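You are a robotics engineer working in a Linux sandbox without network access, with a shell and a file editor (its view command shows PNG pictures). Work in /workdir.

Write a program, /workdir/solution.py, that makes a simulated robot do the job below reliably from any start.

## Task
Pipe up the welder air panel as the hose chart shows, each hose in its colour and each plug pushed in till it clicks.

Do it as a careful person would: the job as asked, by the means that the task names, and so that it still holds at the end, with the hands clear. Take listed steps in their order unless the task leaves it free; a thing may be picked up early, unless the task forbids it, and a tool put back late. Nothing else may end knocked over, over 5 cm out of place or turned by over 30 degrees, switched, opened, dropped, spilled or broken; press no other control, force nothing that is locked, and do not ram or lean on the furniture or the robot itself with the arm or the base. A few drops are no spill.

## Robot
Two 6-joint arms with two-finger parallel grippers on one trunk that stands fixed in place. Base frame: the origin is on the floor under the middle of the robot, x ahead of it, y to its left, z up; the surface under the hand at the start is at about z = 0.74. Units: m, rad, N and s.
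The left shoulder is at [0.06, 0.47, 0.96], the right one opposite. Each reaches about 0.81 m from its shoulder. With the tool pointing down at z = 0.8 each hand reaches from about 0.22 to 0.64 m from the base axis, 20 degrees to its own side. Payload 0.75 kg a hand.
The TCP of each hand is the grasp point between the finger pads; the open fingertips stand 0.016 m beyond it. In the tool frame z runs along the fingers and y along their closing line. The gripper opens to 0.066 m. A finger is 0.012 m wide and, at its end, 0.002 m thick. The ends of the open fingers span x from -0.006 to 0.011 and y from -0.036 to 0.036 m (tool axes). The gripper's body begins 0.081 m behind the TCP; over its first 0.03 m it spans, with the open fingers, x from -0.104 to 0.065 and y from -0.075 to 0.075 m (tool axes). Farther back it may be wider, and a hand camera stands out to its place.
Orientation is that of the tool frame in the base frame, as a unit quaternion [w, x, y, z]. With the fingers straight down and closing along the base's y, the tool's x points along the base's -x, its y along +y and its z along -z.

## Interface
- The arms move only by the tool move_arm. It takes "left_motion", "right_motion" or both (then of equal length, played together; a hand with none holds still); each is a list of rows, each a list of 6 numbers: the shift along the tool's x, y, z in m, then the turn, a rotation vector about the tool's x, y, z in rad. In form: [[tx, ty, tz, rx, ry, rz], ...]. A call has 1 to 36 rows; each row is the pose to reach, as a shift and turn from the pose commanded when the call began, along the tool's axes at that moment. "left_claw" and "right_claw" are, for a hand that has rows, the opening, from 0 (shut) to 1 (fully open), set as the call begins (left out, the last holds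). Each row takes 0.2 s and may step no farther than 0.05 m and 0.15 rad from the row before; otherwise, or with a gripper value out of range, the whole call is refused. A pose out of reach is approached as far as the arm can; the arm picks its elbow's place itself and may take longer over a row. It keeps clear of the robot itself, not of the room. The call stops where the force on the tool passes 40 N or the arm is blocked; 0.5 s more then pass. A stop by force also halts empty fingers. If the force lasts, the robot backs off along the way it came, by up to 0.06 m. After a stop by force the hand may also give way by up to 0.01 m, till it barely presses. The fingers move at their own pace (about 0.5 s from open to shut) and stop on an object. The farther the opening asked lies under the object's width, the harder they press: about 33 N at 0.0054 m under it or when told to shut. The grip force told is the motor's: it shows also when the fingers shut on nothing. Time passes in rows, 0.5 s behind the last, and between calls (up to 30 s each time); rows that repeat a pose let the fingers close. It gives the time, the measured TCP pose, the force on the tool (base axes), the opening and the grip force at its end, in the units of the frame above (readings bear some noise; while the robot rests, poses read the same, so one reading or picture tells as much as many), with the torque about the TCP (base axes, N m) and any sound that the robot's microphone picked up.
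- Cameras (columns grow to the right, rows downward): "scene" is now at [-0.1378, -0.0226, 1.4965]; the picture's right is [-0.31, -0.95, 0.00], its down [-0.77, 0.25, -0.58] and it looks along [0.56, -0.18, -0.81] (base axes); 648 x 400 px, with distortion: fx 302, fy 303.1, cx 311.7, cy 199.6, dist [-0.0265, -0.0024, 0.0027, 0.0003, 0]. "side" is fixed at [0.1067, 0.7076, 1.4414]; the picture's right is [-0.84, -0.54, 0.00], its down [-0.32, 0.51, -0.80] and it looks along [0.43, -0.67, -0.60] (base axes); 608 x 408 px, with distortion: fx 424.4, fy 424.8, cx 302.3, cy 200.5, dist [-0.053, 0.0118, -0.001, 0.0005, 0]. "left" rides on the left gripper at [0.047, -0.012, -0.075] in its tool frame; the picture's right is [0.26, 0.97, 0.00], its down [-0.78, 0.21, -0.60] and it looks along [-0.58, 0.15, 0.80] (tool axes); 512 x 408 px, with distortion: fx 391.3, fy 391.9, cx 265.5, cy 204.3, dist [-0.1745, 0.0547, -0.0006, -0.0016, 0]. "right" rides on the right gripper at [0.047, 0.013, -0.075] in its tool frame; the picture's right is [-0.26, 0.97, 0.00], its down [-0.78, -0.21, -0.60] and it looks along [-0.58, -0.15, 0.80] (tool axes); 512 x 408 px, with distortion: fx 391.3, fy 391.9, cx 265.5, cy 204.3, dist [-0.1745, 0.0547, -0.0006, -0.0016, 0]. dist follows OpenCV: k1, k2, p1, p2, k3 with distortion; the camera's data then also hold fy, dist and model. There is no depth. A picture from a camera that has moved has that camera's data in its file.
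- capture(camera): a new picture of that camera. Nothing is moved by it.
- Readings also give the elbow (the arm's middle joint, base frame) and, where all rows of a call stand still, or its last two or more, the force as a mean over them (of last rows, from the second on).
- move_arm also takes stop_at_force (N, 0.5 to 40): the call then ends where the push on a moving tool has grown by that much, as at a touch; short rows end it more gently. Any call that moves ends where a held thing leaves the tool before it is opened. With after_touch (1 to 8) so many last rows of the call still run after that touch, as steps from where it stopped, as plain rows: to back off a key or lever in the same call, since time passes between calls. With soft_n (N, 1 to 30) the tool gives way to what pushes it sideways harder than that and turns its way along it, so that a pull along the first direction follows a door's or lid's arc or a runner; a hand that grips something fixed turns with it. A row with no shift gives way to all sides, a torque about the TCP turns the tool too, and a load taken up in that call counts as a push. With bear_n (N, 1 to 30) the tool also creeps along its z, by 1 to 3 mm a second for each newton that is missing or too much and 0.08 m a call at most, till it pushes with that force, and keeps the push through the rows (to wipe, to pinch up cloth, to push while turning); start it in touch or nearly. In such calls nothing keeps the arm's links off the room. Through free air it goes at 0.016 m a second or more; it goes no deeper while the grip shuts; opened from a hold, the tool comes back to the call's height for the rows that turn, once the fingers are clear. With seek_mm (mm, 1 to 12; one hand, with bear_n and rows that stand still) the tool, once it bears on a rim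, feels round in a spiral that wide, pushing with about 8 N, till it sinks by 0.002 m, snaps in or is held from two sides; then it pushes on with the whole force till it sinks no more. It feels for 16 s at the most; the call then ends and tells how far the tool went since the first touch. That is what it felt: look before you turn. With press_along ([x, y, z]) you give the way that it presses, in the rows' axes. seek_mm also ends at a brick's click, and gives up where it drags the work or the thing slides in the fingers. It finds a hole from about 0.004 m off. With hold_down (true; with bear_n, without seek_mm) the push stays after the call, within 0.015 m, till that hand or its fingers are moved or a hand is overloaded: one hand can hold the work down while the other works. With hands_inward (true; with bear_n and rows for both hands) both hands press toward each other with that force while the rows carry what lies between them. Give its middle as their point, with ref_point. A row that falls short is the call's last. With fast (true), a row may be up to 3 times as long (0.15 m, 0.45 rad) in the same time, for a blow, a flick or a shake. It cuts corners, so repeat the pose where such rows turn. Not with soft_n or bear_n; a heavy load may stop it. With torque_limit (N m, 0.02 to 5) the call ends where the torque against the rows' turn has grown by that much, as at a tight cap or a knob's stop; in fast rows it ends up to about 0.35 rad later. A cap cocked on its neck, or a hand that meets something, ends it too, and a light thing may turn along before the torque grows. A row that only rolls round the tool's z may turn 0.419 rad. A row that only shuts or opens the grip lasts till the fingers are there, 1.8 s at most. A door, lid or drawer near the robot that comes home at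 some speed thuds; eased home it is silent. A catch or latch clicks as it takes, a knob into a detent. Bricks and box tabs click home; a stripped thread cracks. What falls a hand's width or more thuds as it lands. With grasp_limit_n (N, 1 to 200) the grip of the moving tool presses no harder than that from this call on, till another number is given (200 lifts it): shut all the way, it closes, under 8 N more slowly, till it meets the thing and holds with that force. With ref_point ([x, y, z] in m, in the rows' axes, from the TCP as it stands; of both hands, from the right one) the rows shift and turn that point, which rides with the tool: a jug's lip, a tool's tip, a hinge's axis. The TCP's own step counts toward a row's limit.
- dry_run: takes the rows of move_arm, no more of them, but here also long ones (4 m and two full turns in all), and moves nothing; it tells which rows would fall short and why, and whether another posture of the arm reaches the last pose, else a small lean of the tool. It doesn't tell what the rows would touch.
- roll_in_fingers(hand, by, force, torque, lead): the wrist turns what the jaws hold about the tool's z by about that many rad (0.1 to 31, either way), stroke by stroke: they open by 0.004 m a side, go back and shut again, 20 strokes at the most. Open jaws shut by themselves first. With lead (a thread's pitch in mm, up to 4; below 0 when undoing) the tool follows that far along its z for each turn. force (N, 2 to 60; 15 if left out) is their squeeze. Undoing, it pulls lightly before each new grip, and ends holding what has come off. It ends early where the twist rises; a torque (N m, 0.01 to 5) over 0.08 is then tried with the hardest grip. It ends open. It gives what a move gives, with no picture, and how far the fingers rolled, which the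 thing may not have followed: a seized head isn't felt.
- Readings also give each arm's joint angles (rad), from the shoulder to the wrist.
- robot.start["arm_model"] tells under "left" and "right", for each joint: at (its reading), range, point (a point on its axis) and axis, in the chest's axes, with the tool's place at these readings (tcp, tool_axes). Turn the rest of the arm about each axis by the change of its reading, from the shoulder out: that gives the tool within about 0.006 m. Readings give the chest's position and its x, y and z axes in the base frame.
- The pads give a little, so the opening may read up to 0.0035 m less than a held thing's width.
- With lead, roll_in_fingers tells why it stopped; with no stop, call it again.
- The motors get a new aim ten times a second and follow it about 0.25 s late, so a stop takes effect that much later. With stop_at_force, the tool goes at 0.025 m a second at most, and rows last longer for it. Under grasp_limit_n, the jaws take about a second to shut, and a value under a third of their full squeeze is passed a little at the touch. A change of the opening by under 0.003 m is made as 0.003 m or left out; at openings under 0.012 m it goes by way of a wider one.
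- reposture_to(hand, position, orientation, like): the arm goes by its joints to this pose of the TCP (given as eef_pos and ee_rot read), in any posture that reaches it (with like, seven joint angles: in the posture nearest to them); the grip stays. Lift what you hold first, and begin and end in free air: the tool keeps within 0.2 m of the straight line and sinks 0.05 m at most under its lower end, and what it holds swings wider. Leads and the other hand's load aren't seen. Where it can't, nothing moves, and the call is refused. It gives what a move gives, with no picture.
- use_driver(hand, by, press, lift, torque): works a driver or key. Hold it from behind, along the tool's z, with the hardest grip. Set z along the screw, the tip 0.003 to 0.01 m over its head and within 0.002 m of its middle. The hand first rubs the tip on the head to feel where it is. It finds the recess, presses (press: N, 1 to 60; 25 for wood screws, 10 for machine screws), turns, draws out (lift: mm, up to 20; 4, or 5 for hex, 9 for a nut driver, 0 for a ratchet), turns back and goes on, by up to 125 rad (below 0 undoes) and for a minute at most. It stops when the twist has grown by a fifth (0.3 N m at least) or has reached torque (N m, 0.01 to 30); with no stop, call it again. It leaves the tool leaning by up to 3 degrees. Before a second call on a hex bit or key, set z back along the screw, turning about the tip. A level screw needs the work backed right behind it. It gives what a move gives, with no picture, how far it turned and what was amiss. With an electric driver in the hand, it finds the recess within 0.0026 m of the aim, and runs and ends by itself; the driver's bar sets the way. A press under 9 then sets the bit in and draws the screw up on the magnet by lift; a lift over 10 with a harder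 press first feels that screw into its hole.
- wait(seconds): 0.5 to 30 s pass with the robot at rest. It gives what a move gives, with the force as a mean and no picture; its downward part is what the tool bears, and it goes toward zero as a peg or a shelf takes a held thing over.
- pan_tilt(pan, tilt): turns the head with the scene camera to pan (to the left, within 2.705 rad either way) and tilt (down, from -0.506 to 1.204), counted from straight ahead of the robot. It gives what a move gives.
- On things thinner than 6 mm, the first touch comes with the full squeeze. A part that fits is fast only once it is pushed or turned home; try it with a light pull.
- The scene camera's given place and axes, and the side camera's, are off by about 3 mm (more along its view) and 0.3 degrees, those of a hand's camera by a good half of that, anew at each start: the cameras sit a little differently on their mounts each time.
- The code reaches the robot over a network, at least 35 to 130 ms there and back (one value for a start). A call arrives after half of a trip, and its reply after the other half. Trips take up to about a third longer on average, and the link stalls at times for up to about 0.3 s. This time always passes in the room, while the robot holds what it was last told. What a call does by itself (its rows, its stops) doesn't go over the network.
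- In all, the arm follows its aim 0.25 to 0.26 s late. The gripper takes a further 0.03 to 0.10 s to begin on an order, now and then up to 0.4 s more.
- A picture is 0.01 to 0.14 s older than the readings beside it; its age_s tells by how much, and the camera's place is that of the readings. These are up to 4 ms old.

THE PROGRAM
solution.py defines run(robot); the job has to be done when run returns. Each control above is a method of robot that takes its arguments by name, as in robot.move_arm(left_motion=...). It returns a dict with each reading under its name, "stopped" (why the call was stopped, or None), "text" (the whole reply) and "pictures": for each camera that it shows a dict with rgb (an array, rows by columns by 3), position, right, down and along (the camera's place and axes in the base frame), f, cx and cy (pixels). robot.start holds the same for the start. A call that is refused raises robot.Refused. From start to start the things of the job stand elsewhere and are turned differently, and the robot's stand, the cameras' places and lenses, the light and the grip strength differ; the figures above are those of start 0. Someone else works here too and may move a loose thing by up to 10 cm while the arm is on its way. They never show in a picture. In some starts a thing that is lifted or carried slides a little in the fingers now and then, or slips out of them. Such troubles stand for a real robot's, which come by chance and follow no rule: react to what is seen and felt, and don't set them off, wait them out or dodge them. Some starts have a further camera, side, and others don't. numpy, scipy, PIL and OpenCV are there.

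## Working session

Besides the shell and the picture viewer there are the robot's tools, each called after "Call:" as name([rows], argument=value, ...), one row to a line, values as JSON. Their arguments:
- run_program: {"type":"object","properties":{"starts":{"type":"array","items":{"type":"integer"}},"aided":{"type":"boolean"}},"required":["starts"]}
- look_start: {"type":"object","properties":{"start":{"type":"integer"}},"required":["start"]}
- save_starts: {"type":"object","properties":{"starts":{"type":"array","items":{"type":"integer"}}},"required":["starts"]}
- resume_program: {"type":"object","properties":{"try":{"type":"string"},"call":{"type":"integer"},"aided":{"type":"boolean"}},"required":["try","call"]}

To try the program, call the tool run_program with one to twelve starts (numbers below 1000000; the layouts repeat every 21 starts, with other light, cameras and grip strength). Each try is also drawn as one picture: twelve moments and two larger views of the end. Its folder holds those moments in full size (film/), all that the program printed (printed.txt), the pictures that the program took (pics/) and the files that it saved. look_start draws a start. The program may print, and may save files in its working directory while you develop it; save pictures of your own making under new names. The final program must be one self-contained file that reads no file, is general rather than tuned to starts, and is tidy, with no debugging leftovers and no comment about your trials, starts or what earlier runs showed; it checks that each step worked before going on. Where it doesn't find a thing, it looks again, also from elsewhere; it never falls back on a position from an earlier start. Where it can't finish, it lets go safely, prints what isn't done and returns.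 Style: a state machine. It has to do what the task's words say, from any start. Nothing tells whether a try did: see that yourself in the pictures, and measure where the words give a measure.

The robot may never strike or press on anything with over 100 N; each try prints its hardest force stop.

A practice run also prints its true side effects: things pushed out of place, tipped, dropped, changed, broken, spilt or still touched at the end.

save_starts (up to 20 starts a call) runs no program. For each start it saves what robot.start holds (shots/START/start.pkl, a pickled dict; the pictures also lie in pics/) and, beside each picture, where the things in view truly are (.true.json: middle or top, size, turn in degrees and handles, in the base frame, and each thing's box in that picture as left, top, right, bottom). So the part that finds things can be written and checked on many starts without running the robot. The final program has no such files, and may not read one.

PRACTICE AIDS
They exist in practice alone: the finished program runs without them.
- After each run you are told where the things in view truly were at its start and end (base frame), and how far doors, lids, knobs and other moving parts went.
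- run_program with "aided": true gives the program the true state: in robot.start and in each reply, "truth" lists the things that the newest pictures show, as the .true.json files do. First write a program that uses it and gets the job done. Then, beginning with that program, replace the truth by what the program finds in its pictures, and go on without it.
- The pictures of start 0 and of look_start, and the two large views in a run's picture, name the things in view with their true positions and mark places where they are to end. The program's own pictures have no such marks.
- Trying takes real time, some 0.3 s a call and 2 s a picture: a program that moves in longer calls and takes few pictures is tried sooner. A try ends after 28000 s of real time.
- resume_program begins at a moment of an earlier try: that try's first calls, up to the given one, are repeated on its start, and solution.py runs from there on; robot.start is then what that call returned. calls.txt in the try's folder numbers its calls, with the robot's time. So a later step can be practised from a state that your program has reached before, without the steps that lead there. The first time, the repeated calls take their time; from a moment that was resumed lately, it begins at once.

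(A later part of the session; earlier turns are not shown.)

```bash
cd /workdir; cat src/c_arm.py
```

```text
# ---------------------------------------------------------------- the arms

class Chain:
    """The kinematics of one arm: swing, lift and elbow, then a wrist of twist, bend and spin."""

    USED = [0, 1, 3, 4, 5, 6]

    def __init__(self, model, chest, side):
        points = np.vstack([model["point"], model["tcp"]])[[1, 3, 5, 7]] + chest
        self.signs = np.array([-side, 1, 1, -side, 1, -side])
        self.low, self.high = np.array(model["range"])[self.USED].T
        self.shoulder = points[0]
        self.upper, self.fore, self.hand = np.linalg.norm(np.diff(points, axis=0), axis=1)
        upper = (points[1] - points[0]) @ turn(UP * self.signs[0] * model["at"][0])
        self.crank = np.arctan2(upper[0], upper[2]) - model["at"][1]

    def forward(self, joints):
        swing, lift, elbow, twist, bend, spin = joints * self.signs
        base = turn(UP * swing)
        upper, fore = base @ turn(LEFT * (lift + self.crank)), base @ turn(LEFT * (lift + elbow))
        axes = fore @ turn(UP * twist) @ turn(LEFT * bend) @ turn(UP * spin)
        return pose(axes, self.shoulder + self.upper * upper[:, 2] + self.fore * fore[:, 2] + self.hand * axes[:, 2])

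    def inverse(self, tool, branch):
        """The joint angles for a tool pose with the wrist bent to this side (1 or -1), or None."""
        wrist = tool[:3, 3] - self.hand * tool[:3, 2] - self.shoulder
        span = np.linalg.norm(wrist)
        if not 0.05 < span < self.upper + self.fore:
            return None
        swing, slope = np.arctan2(wrist[1], wrist[0]), np.arccos(wrist[2] / span)
        excess = (self.upper ** 2 - self.fore ** 2) / span
        lift = slope - np.arccos((span + excess) / (2 * self.upper)) - self.crank
        pitch = slope + np.arccos((span - excess) / (2 * self.fore))
        rest = (turn(UP * swing) @ turn(LEFT * pitch)).T @ tool[:3, :3]
        twist = np.arctan2(branch * rest[1, 2], branch * rest[0, 2])
        spin = np.arctan2(branch * rest[2, 1], -branch * rest[2, 0])
        bend = branch * np.arccos(np.clip(rest[2, 2], -1, 1))
        return self.signs * [swing, lift, pitch - lift, twist, bend, spin]


class Calibration:
    """A Kalman filter over the panel's place and, per arm, its joints' errors and its camera's seat.

    A joint's error is a lasting zero and a play that changes as the arm moves.
    """

    PANEL = np.array([8 * MM, 7 * MM, 0.012, 0.5 * MM])
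    ZEROS = np.array([0.025, 0.01, 0.01, 0.05, 0.04, 0.05])
    PLAY = np.array([0.0015, 0.0015, 0.0015, 0.003, 0.003, 0.003])
    SEAT = np.array([2 * MM] * 3 + [0.003] * 3)

    def __init__(self, panel):
        self.state = np.concatenate([panel, np.zeros(36)])
        self.spread = np.diag(np.concatenate([self.PANEL] + [self.ZEROS, self.PLAY, self.SEAT] * 2) ** 2)
        self.postures = dict.fromkeys(HANDS, np.zeros(6))

    @property
    def panel(self):
        return Panel(*self.state[:4])

    @staticmethod
    def slots(arm):
        return np.append(np.arange(4), 4 + 18 * HANDS.index(arm.hand) + np.arange(18))

    def errors(self, arm):
        return self.state[self.slots(arm)[4:16]].reshape(2, 6).sum(0)

    def frames(self, arm, values=None):
        """The true poses of the arm's tool and camera."""
        values = self.state[self.slots(arm)] if values is None else values
        tool = arm.chain.forward(arm.joints + values[4:10] + values[10:16])
        return tool, tool @ pose(turn(values[19:22]), values[16:19]) @ arm.mount

    def fade(self, arm):
        """Forgets the play as far as the arm has moved since its last picture."""
        kept = 0.95 * np.exp(-np.linalg.norm(arm.joints - self.postures[arm.hand]) / 0.5)
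        play = self.slots(arm)[10:16]
        self.postures[arm.hand] = arm.joints
        self.state[play] *= kept
        self.spread[play] *= kept
        self.spread[:, play] *= kept
        self.spread[play, play] += (1 - kept ** 2) * self.PLAY ** 2

    def learn(self, arm, view):
        """Learns from the rings in a hand picture; gives the ports whose rings it has used."""
        slots = self.slots(arm)
        prior, spread = self.state[slots], self.spread[np.ix_(slots, slots)]

        def expected(values):
            ports, camera = Panel(*values[:4]).ports, self.frames(arm, values)[1]
            distances = np.linalg.norm(ports - camera[:3, 3], axis=1)
            return np.column_stack([view.project(ports, camera), np.log(distances)]).ravel()

        def fit(rings):
            rows = np.concatenate([3 * port + np.arange(3) for port in rings])
            readings = np.concatenate([ring[0] for ring in rings.values()])
            noise, values = block_diag(*[ring[1] for ring in rings.values()]), prior
            for _ in range(3):
                slopes = jacobian(expected, values)[rows]
                surprise = readings - expected(values)[rows] + slopes @ (values - prior)
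                weight = np.linalg.inv(slopes @ spread @ slopes.T + noise)
                values = prior + spread @ slopes.T @ weight @ surprise
            return surprise @ weight @ surprise, slopes, weight, surprise

        panel = self.panel
        seen = [(spot[0], measure_ring(view, panel, place(panel.frame, np.append(0, spot))))
                for spot in spot_rings(view, panel)]
        seen = [(across, ring) for across, ring in seen if ring is not None]
        namings = set()
        for shift in np.arange(-0.05, 0.051, 0.004):
            misses = np.abs(np.array([across + shift for across, _ in seen])[:, None] - Panel.SIDEWAYS)
            namings.add(tuple((k, row.argmin()) for k, row in enumerate(misses) if row.min() < 0.012))
        fits = []
        for naming in namings - {()}:
            rings = {port: seen[k][1] for k, port in naming}
            cost, *rest = fit(rings)
            if cost < 25 + 8 * len(rings):
                fits.append((cost - 20 * len(rings), rings, rest))
        if not fits:
            return []
        _, rings, (slopes, weight, surprise) = min(fits, key=lambda entry: entry[0])
        gain = self.spread[:, slots] @ slopes.T @ weight
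        self.state = self.state + gain @ surprise
        self.spread = self.spread - gain @ slopes @ self.spread[slots]
        return sorted(rings)


class Arm:
    """One arm: what it reads, where it truly is, what it holds, and moves in true poses."""

    # How far each joint gives way to a torque, in rad per N m.
    GIVE = np.array([4.7, 3.6, 2.5, 16, 4.5, 30]) * 1e-3

    def __init__(self, robot, hand):
        self.robot, self.hand = robot, hand
        self.side = 1 if hand == "left" else -1
        self.chain = Chain(robot.start["arm_model"][hand], robot.start["chest position"], self.side)
        self.calibration = self.held = None
        self.learnt_lag = np.zeros((2, 6))
        self.take(robot.start)
        self.aim, self.astray = self.read, True
        self.mount = np.linalg.inv(self.read) @ View(robot.start["pictures"][hand]).frame

    def take(self, reply):
        w, x, y, z = reply[self.hand + "_ee_rot"]
        self.branch = 1 if reply[self.hand + "_joint angles"][5] > 0 else -1
        self.read = pose(Rotation.from_quat([x, y, z, w]).as_matrix(), reply[self.hand + "_eef_pos"])
        self.gap = reply[self.hand + "_finger_gap"]
        self.force = np.array(reply[self.hand + "_ft_force"])

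    @property
    def joints(self):
        return self.chain.inverse(self.read, self.branch)

    @property
    def errors(self):
        return np.zeros(6) if self.calibration is None else self.calibration.errors(self)

    @property
    def tool(self):
        return self.chain.forward(self.joints + self.errors)

    def lags(self, joints):
        """How far friction and weight make each joint trail its aim when it rises and when it falls."""
        lever = self.chain.upper * np.sin(joints[1] + self.chain.crank)
        return self.learnt_lag + 1e-3 * np.array([[4, 1 - 25 * lever, 0.5, 2, 5, 1.5],
                                                  [-4, -24 - 95 * lever, -11.5, -2, -4, -1.5]])

    def give(self, force, point):
        """How far each joint gives way when this point of the tool presses with this force."""
        return self.GIVE * (force @ jacobian(lambda joints: place(self.chain.forward(joints), point), self.joints + self.errors))

    def solve(self, goal, branch):
        """The joint readings at which the tool is truly at goal, or None if the arm works badly there."""
        joints = self.chain.inverse(goal, branch)
        if joints is None:
            return None
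        joints = joints - self.errors
        inside = np.all((joints > self.chain.low + 0.04) & (joints < self.chain.high - 0.04))
        return joints if inside and joints[2] > 0.6 and branch * joints[4] > 0.2 and abs(joints[3]) < 2.5 else None

    def jump(self, goal, branch=1):
        """Goes to a true pose by the joints, after which the commanded pose is known exactly."""
        joints = self.solve(goal, branch)
        if joints is None:
            raise Trouble("the pose is out of reach")
        aim = self.chain.forward(joints + self.lags(joints).mean(0))
        x, y, z, w = Rotation.from_matrix(aim[:3, :3]).as_quat().tolist()
        self.take(self.robot.reposture_to(hand=self.hand, position=aim[:3, 3].tolist(), orientation=[w, x, y, z],
                                          like=np.insert(joints, 2, 0).tolist()))
        self.aim, self.astray = aim, False

    def send(self, aims, opening=None):
        """Commands read poses, one a row."""
        steps = [np.linalg.inv(self.aim) @ aim for aim in aims]
        order = {self.hand + "_motion": [np.append(step[:3, 3], turn_vector(step[:3, :3])).tolist() for step in steps]}
        if opening is not None:
            order[self.hand + "_claw"] = float(np.clip(opening / FULL_OPENING, 0, 1))
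        reply = self.robot.move_arm(**order)
        self.take(reply)
        self.aim = aims[-1]
        if "now the measured one" in reply["text"]:
            self.aim, self.astray = self.chain.forward(self.joints + self.lags(self.joints).mean(0)), True
        return reply

    @property
    def lead(self):
        """How far each joint's aim is ahead of it now."""
        return self.chain.inverse(self.aim, self.branch) - self.joints

    def slide(self, goal, lead):
        """One short step to a true pose with this lead, which is exact while no joint turns back."""
        joints = self.chain.inverse(goal, self.branch)
        if joints is None:
            raise Trouble("the pose is out of reach")
        aim = self.chain.forward(joints - self.errors + lead)
        return self.send([between(self.aim, aim, share) for share in shares(self.aim, aim, 0.02, 0.1)])

    def grip(self, opening):
        self.send([self.aim] * 2, opening)

    def path(self, goals, step):
        """Joint angles along straight lines through true poses; bad stretches are bridged by the joints."""
        stations, tool = [self.joints], self.tool
        for goal in goals:
            for share in shares(tool, goal, step, 0.12):
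                joints = self.solve(between(tool, goal, share), self.branch)
                if joints is not None:
                    count = int(np.abs(joints - stations[-1]).max() / 0.2) + 1
                    stations += list(np.linspace(stations[-1], joints, count + 1)[1:])
            tool = goal
        if joints is None:
            raise Trouble("the pose is out of reach")
        return stations

    def move(self, goals, step=0.04, opening=None, rest=0):
        """Moves the tool through true poses, leading each joint by its lag."""
        stations = self.path(goals, step)
        way, aims = np.zeros(6), [self.aim]
        for before, joints in zip(stations, stations[1:]):
            way = np.where(np.abs(joints - before) > 7e-4, np.sign(joints - before), way)
            rising, falling = self.lags(joints)
            aim = self.chain.forward(joints + (rising * (1 + way) + falling * (1 - way)) / 2)
            aims += [between(aims[-1], aim, share) for share in shares(aims[-1], aim, 0.048, 0.145)]
        aims = aims[1:] + aims[-1:] * rest
        for first in range(0, len(aims), 36):
            reply = self.send(aims[first:first + 36], opening)
            if reply["stopped"]:
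                break
        return reply

    def travel(self, goals, **options):
        """A move through free air, which has to arrive."""
        reply = self.move(goals, **options)
        if reply["stopped"]:
            raise Trouble("the move was stopped: " + str(reply["stopped"]))
        if np.linalg.norm((self.tool - goals[-1])[:3, 3]) > 0.02:
            raise Trouble("the hand did not arrive")

    def settle(self, goal, point, tolerance):
        """Corrects until this point of the tool is at its goal, learning what the joints' lags are."""
        for _ in range(3):
            if np.linalg.norm(place(self.tool, point) - place(goal, point)) < tolerance:
                return
            start, wanted = self.joints, self.solve(goal, self.branch)
            self.travel([goal], rest=1)
            miss = np.clip(wanted - self.joints, -0.004, 0.004)
            for row, sign in enumerate((1, -1)):
                self.learnt_lag[row] += np.where(sign * (wanted - start) > 7e-4, 0.6 * miss, 0)
            self.learnt_lag = np.clip(self.learnt_lag, -0.008, 0.008)

    def look(self, hidden=()):
        """A picture from the hand's camera, placed where it truly is, with these plugs blanked out.

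        It also measures how the held plug lies between the fingers.
        """
        view = View(self.robot.capture(camera=self.hand)["pictures"][self.hand])
        self.read = view.frame @ np.linalg.inv(self.mount)
        self.calibration.fade(self)
        view.tool, view.frame = self.calibration.frames(self)
        for side in (-1, 1):
            view.hide(place(view.tool, (FINGER + [0, self.gap / 2, 0]) * [1, side, 1]), 4)
        held = [] if self.held is None else [fit_held(view, self.held).moved(view.tool)]
        for plug in held + list(hidden):
            for corners in plug.hulls():
                view.hide(corners, 1)
        before = view.frame
        view.rings = self.calibration.learn(self, view)
        view.tool, view.frame = self.calibration.frames(self)
        for plug in held:
            self.held = plug.moved(np.linalg.inv(view.tool) @ view.frame @ np.linalg.inv(before))
        return view


def shares(first, second, step, angle):
    """Equal parts of the way between two poses, none longer than step or turning more than angle."""
    spin = np.linalg.norm(turn_vector(first[:3, :3].T @ second[:3, :3]))
    count = int(np.ceil(max(np.linalg.norm((second - first)[:3, 3]) / step, spin / angle, 1e-6)))
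    return np.arange(1, count + 1) / count
```

```bash
cd /workdir; cat src/d_plan.py
```

```text
# ---------------------------------------------------------------- planning a grasp

# The point of a plug's axis by which it is held, and where that lies in tool axes.
GRIP_STATION, GRIP = -7 * MM, np.array([2 * MM, 0, 12.4 * MM])
# The fingers' opening around a plug, the same in a tight spot, and what it reads when they press on the sleeve.
GRIP_OPENING, TIGHT_OPENING, GRIP_GAP = 27 * MM, 21 * MM, 14.5 * MM
SEATED_DEPTH = TIP - BARREL_END
# The height of a plug's axis as it lies on the bench, as it is carried, and when its hose hangs clear of the others.
REST_Z, CARRY_Z, HANG_Z = TABLE_Z + PLUG_RADIUS, TABLE_Z + 85 * MM, TABLE_Z + 0.3
RIGID = 2.0


def hold(axis, tilt, roll=0.0):
    """The tool's axes over a thing that points along axis, the fingers leaning forward by tilt."""
    return upright(axis) @ turn([roll, 0, 0]) @ turn([0, -tilt, 0]) @ np.diag([-1.0, 1, -1])


def backed(tool, distance):
    return shifted(tool, -distance * tool[:3, 2])


def grip_pose(plug, tilt, roll=0.0, skew=0.0):
    axes = turn(UP * skew) @ hold(plug.axis, tilt, roll)
    return pose(axes, plug.at(GRIP_STATION) - axes @ GRIP)


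def port_pose(panel, port, held, depth, roll):
    """The tool's pose that has the held plug on the port's axis, its tip this deep inside."""
    axes = panel.frame[:3, :3] @ turn([roll, 0, 0]) @ held.axes().T
    return pose(axes, panel.ports[port] + depth * panel.inward - axes @ held.at(TIP))


def park_pose(arm):
    return pose(hold(AHEAD, 0), (0.30, 0.47 * arm.side, 0.97))


def raised(arm, tool, height, branch):
    """The tool's pose at this height, drawn toward the shoulder as far as the arm's reach demands."""
    high = shifted(tool, (height - tool[2, 3]) * UP)
    toward = unit((arm.chain.shoulder - high[:3, 3]) * [1, 1, 0])
    options = [shifted(high, distance * toward) for distance in np.arange(0, 0.13, 0.01)]
    return next((option for option in options if arm.solve(option, branch) is not None), tool)


def view_pose(arm, point, distance):
    """An easy pose from which the hand's camera sees a point from this distance, after what it costs."""
    sight = place(arm.mount, distance * unit(np.array([0, -0.16, 1])))
    options = []
    for tilt, roll in itertools.product((-0.2, 0, 0.2), np.linspace(-0.45, 0.45, 7)):
        axes = hold(AHEAD, tilt, roll)
        tool = pose(axes, point - axes @ sight)
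        options.append((strain(arm, [tool], 1) + (tilt / 0.2) ** 2 + (roll / 0.3) ** 2, tool))
    return min(options, key=lambda option: option[0])


def strain(arm, tools, branch):
    """How awkward the worst of these poses is for the arm."""
    worst = 0.0
    for tool in tools:
        joints = arm.solve(tool, branch)
        if joints is None:
            return np.inf
        excess = [(0.55 - abs(joints[4])) / 0.12, (1.15 - joints[2]) / 0.22, (abs(joints[3]) - 1.7) / 0.4,
                  (abs(joints[5]) - 2.4) / 0.3, (joints[1] - 1.05) / 0.08, (joints[2] - 2.6) / 0.15]
        worst = max(worst, np.sum(np.maximum(excess, 0) ** 2))
    return worst


def balls(points, radius, weight):
    """Obstacles as rows of (x, y, z, radius, how bad a touch is)."""
    return np.column_stack([points, np.tile([radius, weight], (len(points), 1))])


def panel_balls(panel):
    profile = [(0, -0.03), (0, -0.015), (0, 0), (0, 0.015), (0, 0.03), (0, 0.048), (0.008, 0.065), (0.008, 0.083),
               (0.008, 0.1), (0.03, 0.1), (0.06, 0.1), (0.13, 0.15), (0.13, 0.2), (0.13, 0.25)]
    points = [(x, y, z) for x, z in profile for y in np.arange(-0.385, 0.386, 0.007)]
    return balls(place(panel.frame, points), 0.0, RIGID)


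def plug_balls(plug, seated):
    body = balls([plug.at(along * MM) for along in (-15, -8, 0, 8)], PLUG_RADIUS, RIGID if seated else 0.3)
    lengths = np.arange(-24, -120, -6) * MM
    strand = plug.seam + lengths[:, None] * plug.axis
    strand[:, 2] = np.maximum(strand[:, 2] - 5 * (lengths - BOOT_END) ** 2, TABLE_Z + 3 * MM)
    return np.vstack([body, balls(strand, 3.5 * MM, 0.15)])


def crowding(tool, opening, obstacles):
    """How badly the gripper meets the obstacles when it closes on a plug from this opening."""
    x, y, z = ((obstacles[:, :3] - tool[:3, 3]) @ tool[:3, :3]).T
    y, rise = np.abs(y), np.clip((17 * MM - z) / (67 * MM), 0, 1.5)
    fingers = np.max([-3 * MM - 19 * MM * rise - x, x - 7 * MM - 13 * MM * rise, z - 17 * MM,
                      y - opening / 2 - 1.5 * MM - 28.5 * MM * rise], axis=0)
    body = np.max([-0.104 - x, x - 0.065, y - 0.075, z + 0.081], axis=0)
    clearance = np.minimum(fingers, body) - obstacles[:, 3]
    if np.any((clearance < -MM) & (obstacles[:, 4] >= RIGID)):
        return np.inf
    return np.max(obstacles[:, 4] * (np.maximum(4 * MM - clearance, 0) / (2.5 * MM)) ** 2, initial=0)


def plan_insertion(arm, branch, held, panel, port, obstacles):
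    """The best roll about the port's axis with which to push the held plug in, after its cost."""
    options = []
    for roll in np.linspace(-0.48, 0.48, 9):
        ready, home = (port_pose(panel, port, held, depth, roll) for depth in (-0.03, SEATED_DEPTH))
        cost = strain(arm, [ready, home, backed(home, 0.04)], branch) + (roll / 0.25) ** 2
        options.append((cost + crowding(home, TIGHT_OPENING, obstacles) if cost < np.inf else cost, roll))
    return min(options)


class Grasp(typing.NamedTuple):
    """A way to take a plug; skew turns the fingers from its heading, and they turn it along as they close."""

    cost: float
    arm: Arm
    branch: int
    tilt: float
    roll: float
    skew: float
    opening: float

    def pose(self, plug):
        return grip_pose(plug, self.tilt, self.roll, self.skew)


def plan_grasps(arms, plug, panel, port, obstacles):
    """The ways to take the plug, each costed together with pushing it into its port."""
    lying = plug.seam[2] < TABLE_Z + 3 * PLUG_RADIUS
    rolls = np.linspace(-1, 1, 5) * (0.16 if lying else 0.48)
    nearby = obstacles[np.linalg.norm(obstacles[:, :2] - plug.seam[:2], axis=1) < 0.2]
    grasps = []
    for arm, branch, tilt in itertools.product(arms, (1, -1), np.arange(0.25, 0.86, 0.1)):
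        held = plug.moved(np.linalg.inv(grip_pose(plug, tilt)))
        insertion = min(plan_insertion(arm, branch, held, panel, port, obstacles)[0], 20)
        for roll, skew in itertools.product(rolls, (0, -0.2, 0.2, -0.4, 0.4, -0.6, 0.6)):
            tool = grip_pose(plug, tilt, roll, skew)
            cost = insertion + strain(arm, [tool, backed(tool, 0.04), shifted(tool, 0.07 * UP)], branch)
            cost += ((tilt - 0.55) / 0.25) ** 2 + (branch < 0) + (roll / rolls[-1]) ** 2 + (skew / 0.15) ** 2
            if cost < np.inf:
                for opening in (GRIP_OPENING, TIGHT_OPENING):
                    extra = crowding(tool, opening + 0.025 * abs(skew), nearby) + 1.5 * (opening < GRIP_OPENING)
                    grasps.append(Grasp(cost + extra, arm, branch, tilt, roll, skew, opening + 0.025 * abs(skew)))
    return [grasp for grasp in grasps if grasp.cost < np.inf]


# ---------------------------------------------------------------- planning the order

# A hose's length from seam to seam, and how far beside the held plug the other one lands when it is let down.
HOSE_LENGTH, HOSE_SPREAD = 0.45, 60 * MM


class End:
    """One end of a hose: the port that it is meant for, and where its plug is thought to be."""

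    def __init__(self, colour, port, panel):
        self.colour, self.port, self.partner = colour, port, None
        self.plug = Plug(colour, np.append(panel.ports[port, :2] - 0.12 * panel.inward[:2], REST_Z), panel.inward)
        self.seated, self.lost, self.fresh, self.setbacks = False, True, False, 0

    def __str__(self):
        return f"{self.colour} plug for port {self.port + 1}"


def course(first, second):
    """Points of the bench over which the hose with these two plugs runs."""
    leg = (HOSE_LENGTH - np.linalg.norm(first.seam - second.seam)) / 2
    corners = [first.at(TIP), first.at(-leg), second.at(-leg), second.at(TIP)]
    return np.vstack([np.linspace(start, stop, 40) for start, stop in zip(corners, corners[1:])])[:, :2]


def cover(plug, points, back=BOOT_END):
    """From 0 to 1, how much a hose along these points is in the way of the plug."""
    body = np.linspace(plug.at(back), plug.at(TIP), 12)[:, :2]
    return np.clip((0.034 - cdist(body, points).min()) / 0.026, 0, 1) ** 2


def stretch(arms, plug, panel, port):
    """How awkward it is for the better arm to bring the plug to the port."""
    return min([12] + [strain(arm, [grip_pose(each, tilt) for each in (plug, panel.seated(plug.colour, port))], branch)
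                       for arm in arms for tilt in (0.35, 0.55, 0.75) for branch in (1, -1)])


class Route:
    """A way to begin a hose: which end goes into which port, and how far aside of it the hose is let down."""

    def __init__(self, end, port, aside, panel, arms):
        self.end, self.port, self.aside = end, port, aside
        self.other_port = end.port + end.partner.port - port
        side = np.sign((end.partner.plug.seam - end.plug.seam) @ upright(end.plug.axis)[:, 1])
        seam = panel.ports[port] + (side * HOSE_SPREAD + aside) * panel.left - 0.032 * panel.inward
        self.landing = Plug(end.colour, np.append(seam[:2], REST_Z), panel.inward)
        crossed = side * (port - self.other_port) < 0
        self.cost = (stretch(arms, end.plug, panel, port) + stretch(arms, self.landing, panel, self.other_port)
                     + 2 * crossed + (aside / 0.02) ** 2 + 3 * end.setbacks + 2 * end.lost)

    def hindrance(self, points, piped):
        """What it adds to the cost that another hose runs along these points."""
        tangled = cdist(course(self.end.plug, self.end.partner.plug), points).min() < 5 * MM
        landing = 14 * cover(self.landing, points) if piped else 4 * cover(self.landing, points, -0.09)
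        return 8 * cover(self.end.plug, points) + landing + (2 if piped else 1) * tangled


def plan_order(ends, panel, arms):
    """The route that begins the cheapest order in which to pipe up the hoses that are not yet begun."""
    hoses = [(end, end.partner) for end in ends if end.port < end.partner.port]
    courses = [[course(*[panel.seated(end.colour, end.port) if piped or end.seated else end.plug for end in hose])
                for piped in (False, True)] for hose in hoses]
    tables = {}
    for index, hose in enumerate(hoses):
        routes = [Route(end, each.port, aside * MM, panel, arms) for end in hose for each in hose
                  for aside in (-24, -12, 0, 12, 24) if not (end.seated or end.partner.seated)]
        if routes:
            tables[index] = routes, np.array([[[route.hindrance(courses[other][piped], piped) * (other != index)
                                                for piped in (0, 1)] for other in range(len(hoses))] for route in routes])

    @functools.cache
    def best(waiting):
        options = [] if waiting else [(0, None)]
        for index in waiting:
            routes, table = tables[index]
            costs = sum(table[:, other, int(other not in waiting)] for other in range(len(hoses)))
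            costs = costs + [route.cost for route in routes]
            options.append((costs.min() + 0.97 * best(waiting - {index})[0], routes[costs.argmin()]))
        return min(options, key=lambda option: option[0])

    return best(frozenset(tables))[1]
```

```bash
cd /workdir; cat src/e_job.py
```

```text
# ---------------------------------------------------------------- the job

class State(enum.Enum):
    SURVEY = enum.auto()
    CHOOSE = enum.auto()
    FIND = enum.auto()
    APPROACH = enum.auto()
    GRASP = enum.auto()
    CARRY = enum.auto()
    ALIGN = enum.auto()
    PUSH = enum.auto()
    RELEASE = enum.auto()
    SET_DOWN = enum.auto()
    RECOVER = enum.auto()
    FINISH = enum.auto()
    DONE = enum.auto()


class Job:
    """The state machine: each state is a method that gives the next state."""

    PATIENCE = 6
    # Where the tip is aimed, as (left, up) from the hole's middle, after so many misses.
    AIMS = MM * np.array([[0, 0], [0, 0], [0, 1], [0, -1], [1, 0], [-1, 0]])

    def __init__(self, robot):
        self.robot = robot
        self.arms = [Arm(robot, hand) for hand in HANDS]
        self.calibration = self.arm = self.end = self.route = self.plan = None
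        self.ends, self.roll, self.misses = [], 0.0, 0
        self.chance = np.random.default_rng(0)

    def run(self):
        state = State.SURVEY
        while state is not State.DONE:
            try:
                state = getattr(self, state.name.lower())()
            except (Trouble, self.robot.Refused) as trouble:
                print(f"{state.name.lower()}, {self.end or 'panel'}: {trouble}")
                state = {State.SURVEY: State.FINISH, State.RECOVER: State.FINISH,
                         State.FINISH: State.DONE}.get(state, State.RECOVER)

    # ---- what is known

    @property
    def panel(self):
        return self.calibration.panel

    def seated_plugs(self):
        return [self.panel.seated(end.colour, end.port) for end in self.ends if end.seated]

    def obstacles(self):
        """All that the hand has to keep clear of while it works on the present end."""
        rows = [panel_balls(self.panel)] + [plug_balls(plug, True) for plug in self.seated_plugs()]
        return np.vstack(rows + [plug_balls(end.plug, False) for end in self.ends
                                 if not (end.seated or end.lost or end is self.end)])

    def look(self):
        return self.arm.look(self.seated_plugs())

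    def note(self, view, colours=COLOURS):
        """Matches the plugs in a picture to the loose ends; gives the ends that it shows."""
        shown = []
        for colour in colours:
            ends = [end for end in self.ends if end.colour == colour and not end.seated]
            plugs = find_plugs(view, colour, self.panel) if ends else []
            if plugs:
                gains = np.array([[plug.score - 0.45 - np.sum((plug.seam - end.plug.seam) ** 2) / (0.6 if end.lost else 0.06)
                                   for end in ends] for plug in plugs]).clip(0)
                for row, column in zip(*linear_sum_assignment(gains, maximize=True)):
                    if gains[row, column] > 0:
                        end = ends[column]
                        end.plug, end.lost, end.fresh = plugs[row], False, True
                        shown.append(end)
        return shown

    def tip_error(self):
        """Where the held plug's tip is from its port, as (inward, left, up)."""
        panel = self.panel
        return panel.local(place(self.arm.tool, self.arm.held.at(TIP))) - panel.local(panel.ports[self.end.port])

    def glide(self, depth):
        """Where the tip should be from its port at this depth.

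        It comes in on a slope, from above and from the robot's middle, so that no joint has to turn back.
        """
        slope = 0.22 * max(-depth - 3 * MM, 0)
        return np.append(depth, self.AIMS[self.misses] + [-self.arm.side * slope, slope])

    def glide_pose(self, depth):
        tool = port_pose(self.panel, self.end.port, self.arm.held, 0, self.roll)
        return shifted(tool, self.panel.frame[:3, :3] @ self.glide(depth))

    def check_hold(self):
        if abs(self.arm.gap - GRIP_GAP) > 2 * MM:
            raise Trouble("the plug has slipped from the fingers")

    # ---- moves

    def reach(self, goal, branch=1, opening=None):
        """Takes the empty hand to a pose high over the hoses."""
        if self.arm.branch != branch or self.arm.astray:
            self.arm.jump(goal, branch)
        self.arm.travel([goal], opening=opening)

    def use(self, arm):
        """Makes this the working arm, with the other one out of its way."""
        if self.arm not in (None, arm):
            self.reach(park_pose(self.arm))
        self.arm = arm

    def view(self, point, distance, arms=None):
        """Looks at a point of the bench from above; gives the ends that this shows."""
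        options = [(*view_pose(arm, point, distance), arm) for arm in arms or self.arms]
        cost, goal, arm = min(options, key=lambda option: option[0] + 3 * (option[2] is not self.arm))
        if cost == np.inf:
            return []
        self.use(arm)
        self.reach(goal, opening=FULL_OPENING)
        return self.note(self.look())

    def creep(self, depth):
        """Takes the held plug's tip a short step along its glide."""
        shift = self.panel.frame[:3, :3] @ (self.glide(depth) - self.tip_error())
        if self.arm.slide(shifted(self.arm.tool, shift), self.arm.lead)["stopped"]:
            raise Trouble("the plug was stopped on its way to the port")

    def withdraw(self):
        """Draws the open hand out along its fingers and up."""
        arm = self.arm
        clear = backed(arm.tool, 0.035)
        high = raised(arm, shifted(clear, -0.015 * self.panel.inward), max(0.87, clear[2, 3]), arm.branch)
        arm.travel([clear, high], step=0.025)

    # ---- states

    def survey(self):
        """Finds the panel, reads the chart and looks over the hoses."""
        for arm in self.arms:
            arm.jump(park_pose(arm))
        for pan, tilt in ((0.0, 0.78), (-0.1, 0.68), (0.1, 0.6), (0.0, 0.86)):
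            self.robot.pan_tilt(pan=pan, tilt=tilt)
            view = View(self.robot.capture(camera="scene")["pictures"]["scene"])
            panel = find_panel(view)
            chart = None if panel is None else read_chart(view, Panel(*panel))
            if chart:
                break
        else:
            raise Trouble("the panel or its chart was not found")
        self.calibration = Calibration(panel)
        for colour, ports in chart:
            first, second = (End(colour, port, self.panel) for port in ports)
            first.partner, second.partner = second, first
            self.ends += [first, second]
        for arm in self.arms[::-1]:
            arm.calibration = self.calibration
            for sideways in (0.36, 0.2, 0.05):
                self.view(place(self.panel.frame, (-0.12, arm.side * sideways, -PORT_HEIGHT)), 0.3, [arm])
        return State.CHOOSE

    def choose(self):
        """Picks the next end: that of a hose that is half done, else the first of the best order."""
        ends = [end for end in self.ends if not end.seated]
        if not ends or max(end.setbacks for end in ends) > self.PATIENCE:
            return State.FINISH
        begun = [end for end in ends if end.partner.seated]
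        if begun:
            self.end = begun[0]
        else:
            self.route = route = plan_order(self.ends, self.panel, self.arms)
            self.end = route.end
            self.end.port, self.end.partner.port = route.port, route.other_port
        return State.APPROACH if self.end.fresh else State.FIND

    def find(self):
        """Looks for the plug where it was last seen, then around there, then along the bench."""
        end, spot = self.end, self.end.plug.seam
        if end in self.view(spot, 0.24):
            return State.CHOOSE
        end.lost = True
        around = [spot + (back, sideways, 0) for back, sideways in ((-0.05, 0.07), (-0.05, -0.07), (-0.14, 0))]
        along = [place(self.panel.frame, (-0.14, sideways, -PORT_HEIGHT)) for sideways in np.linspace(-0.45, 0.45, 6)]
        for point in around + sorted(along, key=lambda point: np.linalg.norm(point - spot))[:3]:
            if end in self.view(point, 0.28):
                return State.CHOOSE
        raise Trouble("the plug was not found")

    def approach(self):
        """Plans the grasp, brings the hand close and measures the plug from there."""
        end = self.end
        grasps = plan_grasps(self.arms, end.plug, self.panel, end.port, self.obstacles())
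        if not grasps:
            raise Trouble("the plug cannot be taken where it lies")
        whims = 2 * min(end.setbacks, 2) * self.chance.random(len(grasps))
        self.plan = plan = grasps[np.argmin([grasp.cost + (grasp.arm is not self.arm) for grasp in grasps] + whims)]
        self.use(plan.arm)
        arm, before = plan.arm, end.plug
        near = backed(plan.pose(end.plug), 0.04)
        high = raised(arm, near, near[2, 3] + 0.05, plan.branch)
        if arm.astray or arm.branch != plan.branch or np.linalg.norm((arm.tool - near)[:2, 3]) > 0.15:
            self.reach(raised(arm, high, high[2, 3] + 0.04, plan.branch), plan.branch)
        arm.travel([high, near] if arm.tool[2, 3] > high[2, 3] else [near], opening=plan.opening + 12 * MM)
        self.note(self.look(), [end.colour])
        if np.linalg.norm(end.plug.seam - before.seam) < 8 * MM and end.plug.axis @ before.axis > 0.97:
            return State.GRASP
        raise Trouble("the plug is not where it was")

    def grasp(self):
        """Goes down along the fingers and closes them on the plug's sleeve."""
        arm, plug = self.arm, self.end.plug
        for end in self.ends:
            end.fresh = False
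        goal = self.plan.pose(plug)
        arm.travel([backed(goal, 0.02), backed(goal, 0.004), goal], step=0.016, opening=self.plan.opening, rest=1)
        arm.settle(goal, GRIP, 1.8 * MM)
        arm.grip(0)
        if abs(arm.gap - GRIP_GAP) > 0.8 * MM:
            raise Trouble(f"the fingers closed to {arm.gap / MM:.1f} mm, which is not the sleeve alone")
        held = plug.moved(np.linalg.inv(arm.tool))
        axis = unit(held.axis * [1, 0, 1])
        arm.held = Plug(plug.colour, held.at(GRIP_STATION) * [1, 0, 1] - GRIP_STATION * axis, axis)
        return State.CARRY

    def carry(self):
        """Lifts the plug over the hoses and brings it in front of its port.

        A first plug goes so high that its hose hangs free, and comes down where its other plug lands well.
        """
        arm, end, panel = self.arm, self.end, self.panel
        cost, self.roll = plan_insertion(arm, arm.branch, arm.held, panel, end.port, self.obstacles())
        if cost > 25:
            return State.SET_DOWN
        self.misses = 0
        tip = place(arm.tool, arm.held.at(TIP))
        lifted = shifted(arm.tool, (CARRY_Z - tip[2]) * UP - max(panel.local(tip)[0] + 0.02, 0) * panel.inward)
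        ready = self.glide_pose(-0.028)
        over = shifted(ready, (CARRY_Z - panel.middle[2]) * UP - 0.01 * panel.inward)
        goals = [lifted, over]
        if not end.partner.seated:
            end.partner.plug = self.route.landing
            down = shifted(over, self.route.aside * panel.left - 0.005 * panel.inward)
            goals = [lifted, raised(arm, lifted, HANG_Z, arm.branch),
                     raised(arm, shifted(down, -0.03 * panel.inward), HANG_Z, arm.branch), down]
        arm.travel(goals + [ready], step=0.03)
        self.check_hold()
        self.look()
        return State.ALIGN

    def align(self):
        """Runs the plug's tip up to the hole, steered by a picture that shows both."""
        arm = self.arm
        arm.travel([self.glide_pose(-0.032), self.glide_pose(-0.018)], step=0.012)
        for depth in (-13, -9):
            self.creep(depth * MM)
        self.check_hold()
        self.look()
        for depth in (-6, -3.5, -1):
            self.creep(depth * MM)
        return State.PUSH

    def push(self):
        """Pushes along the port's axis, harder each time that the plug stays put, until it clicks."""
        arm, panel, force = self.arm, self.panel, 0.0
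        lead, error = arm.lead, self.tip_error()
        origin = shifted(arm.tool, panel.frame[:3, :3] @ (self.glide(0) - error))
        depth = error[0]
        while force < 36 and depth < 0.03:
            reply = arm.slide(shifted(origin, (depth + 3 * MM) * panel.inward),
                              lead + arm.give(force * panel.inward, arm.held.at(TIP)))
            if "snap" in reply["text"] or "click" in reply["text"]:
                self.end.seated = True
                return State.RELEASE
            before, depth = depth, self.tip_error()[0]
            if reply["stopped"] or (depth < 3 * MM and force >= 6):
                break
            if depth - before < 2 * MM:
                force += 3
        self.misses += 1
        if self.misses == len(self.AIMS):
            raise Trouble("the plug did not click")
        arm.move([arm.tool])
        return State.ALIGN

    def release(self):
        """Stops pushing, lets go and draws back."""
        self.arm.move([self.arm.tool])
        self.arm.held = None
        self.arm.grip(GRIP_OPENING - 3 * MM)
        self.withdraw()
        return State.CHOOSE

    def set_down(self):
        """Lays the held plug on the bench, pointing at the panel, nearer to its port."""
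        arm, end, panel = self.arm, self.end, self.panel
        end.setbacks += 1
        obstacles, options = self.obstacles(), []
        for back, sideways in itertools.product((0.05, 0.07, 0.1, 0.13), np.arange(-0.2, 0.21, 0.01)):
            seam = panel.ports[end.port] - back * panel.inward + sideways * panel.left
            plug = Plug(end.colour, np.append(seam[:2], REST_Z), panel.inward)
            axes = upright(plug.axis) @ arm.held.axes().T
            tool = pose(axes, plug.seam + MM * UP - axes @ arm.held.seam)
            cost = strain(arm, [tool, shifted(tool, 0.07 * UP)], arm.branch) + crowding(tool, 0.03, obstacles)
            options.append((cost + (sideways / 0.05) ** 2 + ((back - 0.07) / 0.04) ** 2, plug, tool))
        _, end.plug, tool = min(options, key=lambda option: option[0])
        tip = place(arm.tool, arm.held.at(TIP))
        out = shifted(arm.tool, -max(panel.local(tip)[0] + 0.02, 0) * panel.inward)
        arm.travel([out, shifted(out, (CARRY_Z - tip[2]) * UP), shifted(tool, (CARRY_Z - REST_Z) * UP), tool], step=0.025)
        arm.held = None
        arm.grip(GRIP_OPENING)
        self.withdraw()
        return State.CHOOSE

    def recover(self):
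        """After a setback: lays down what is still held, and clears the hand."""
        arm = self.arm
        if arm.held is not None and arm.gap > 8 * MM:
            try:
                return self.set_down()
            except Trouble:
                pass
        self.end.setbacks += 1
        self.end.fresh, arm.held = False, None
        arm.move([arm.tool], opening=max(arm.gap + 4 * MM, GRIP_OPENING), rest=1)
        self.withdraw()
        return State.CHOOSE

    def finish(self):
        """Parks the hands and tells what is left undone."""
        for end in self.ends:
            if not end.seated:
                print(f"Not done: the {end} is not plugged in.")
        if not self.ends:
            print("Not done: no hose is plugged in.")
        if self.arm is not None:
            self.reach(park_pose(self.arm), opening=FULL_OPENING)
        return State.DONE


def run(robot):
    Job(robot).run()
```

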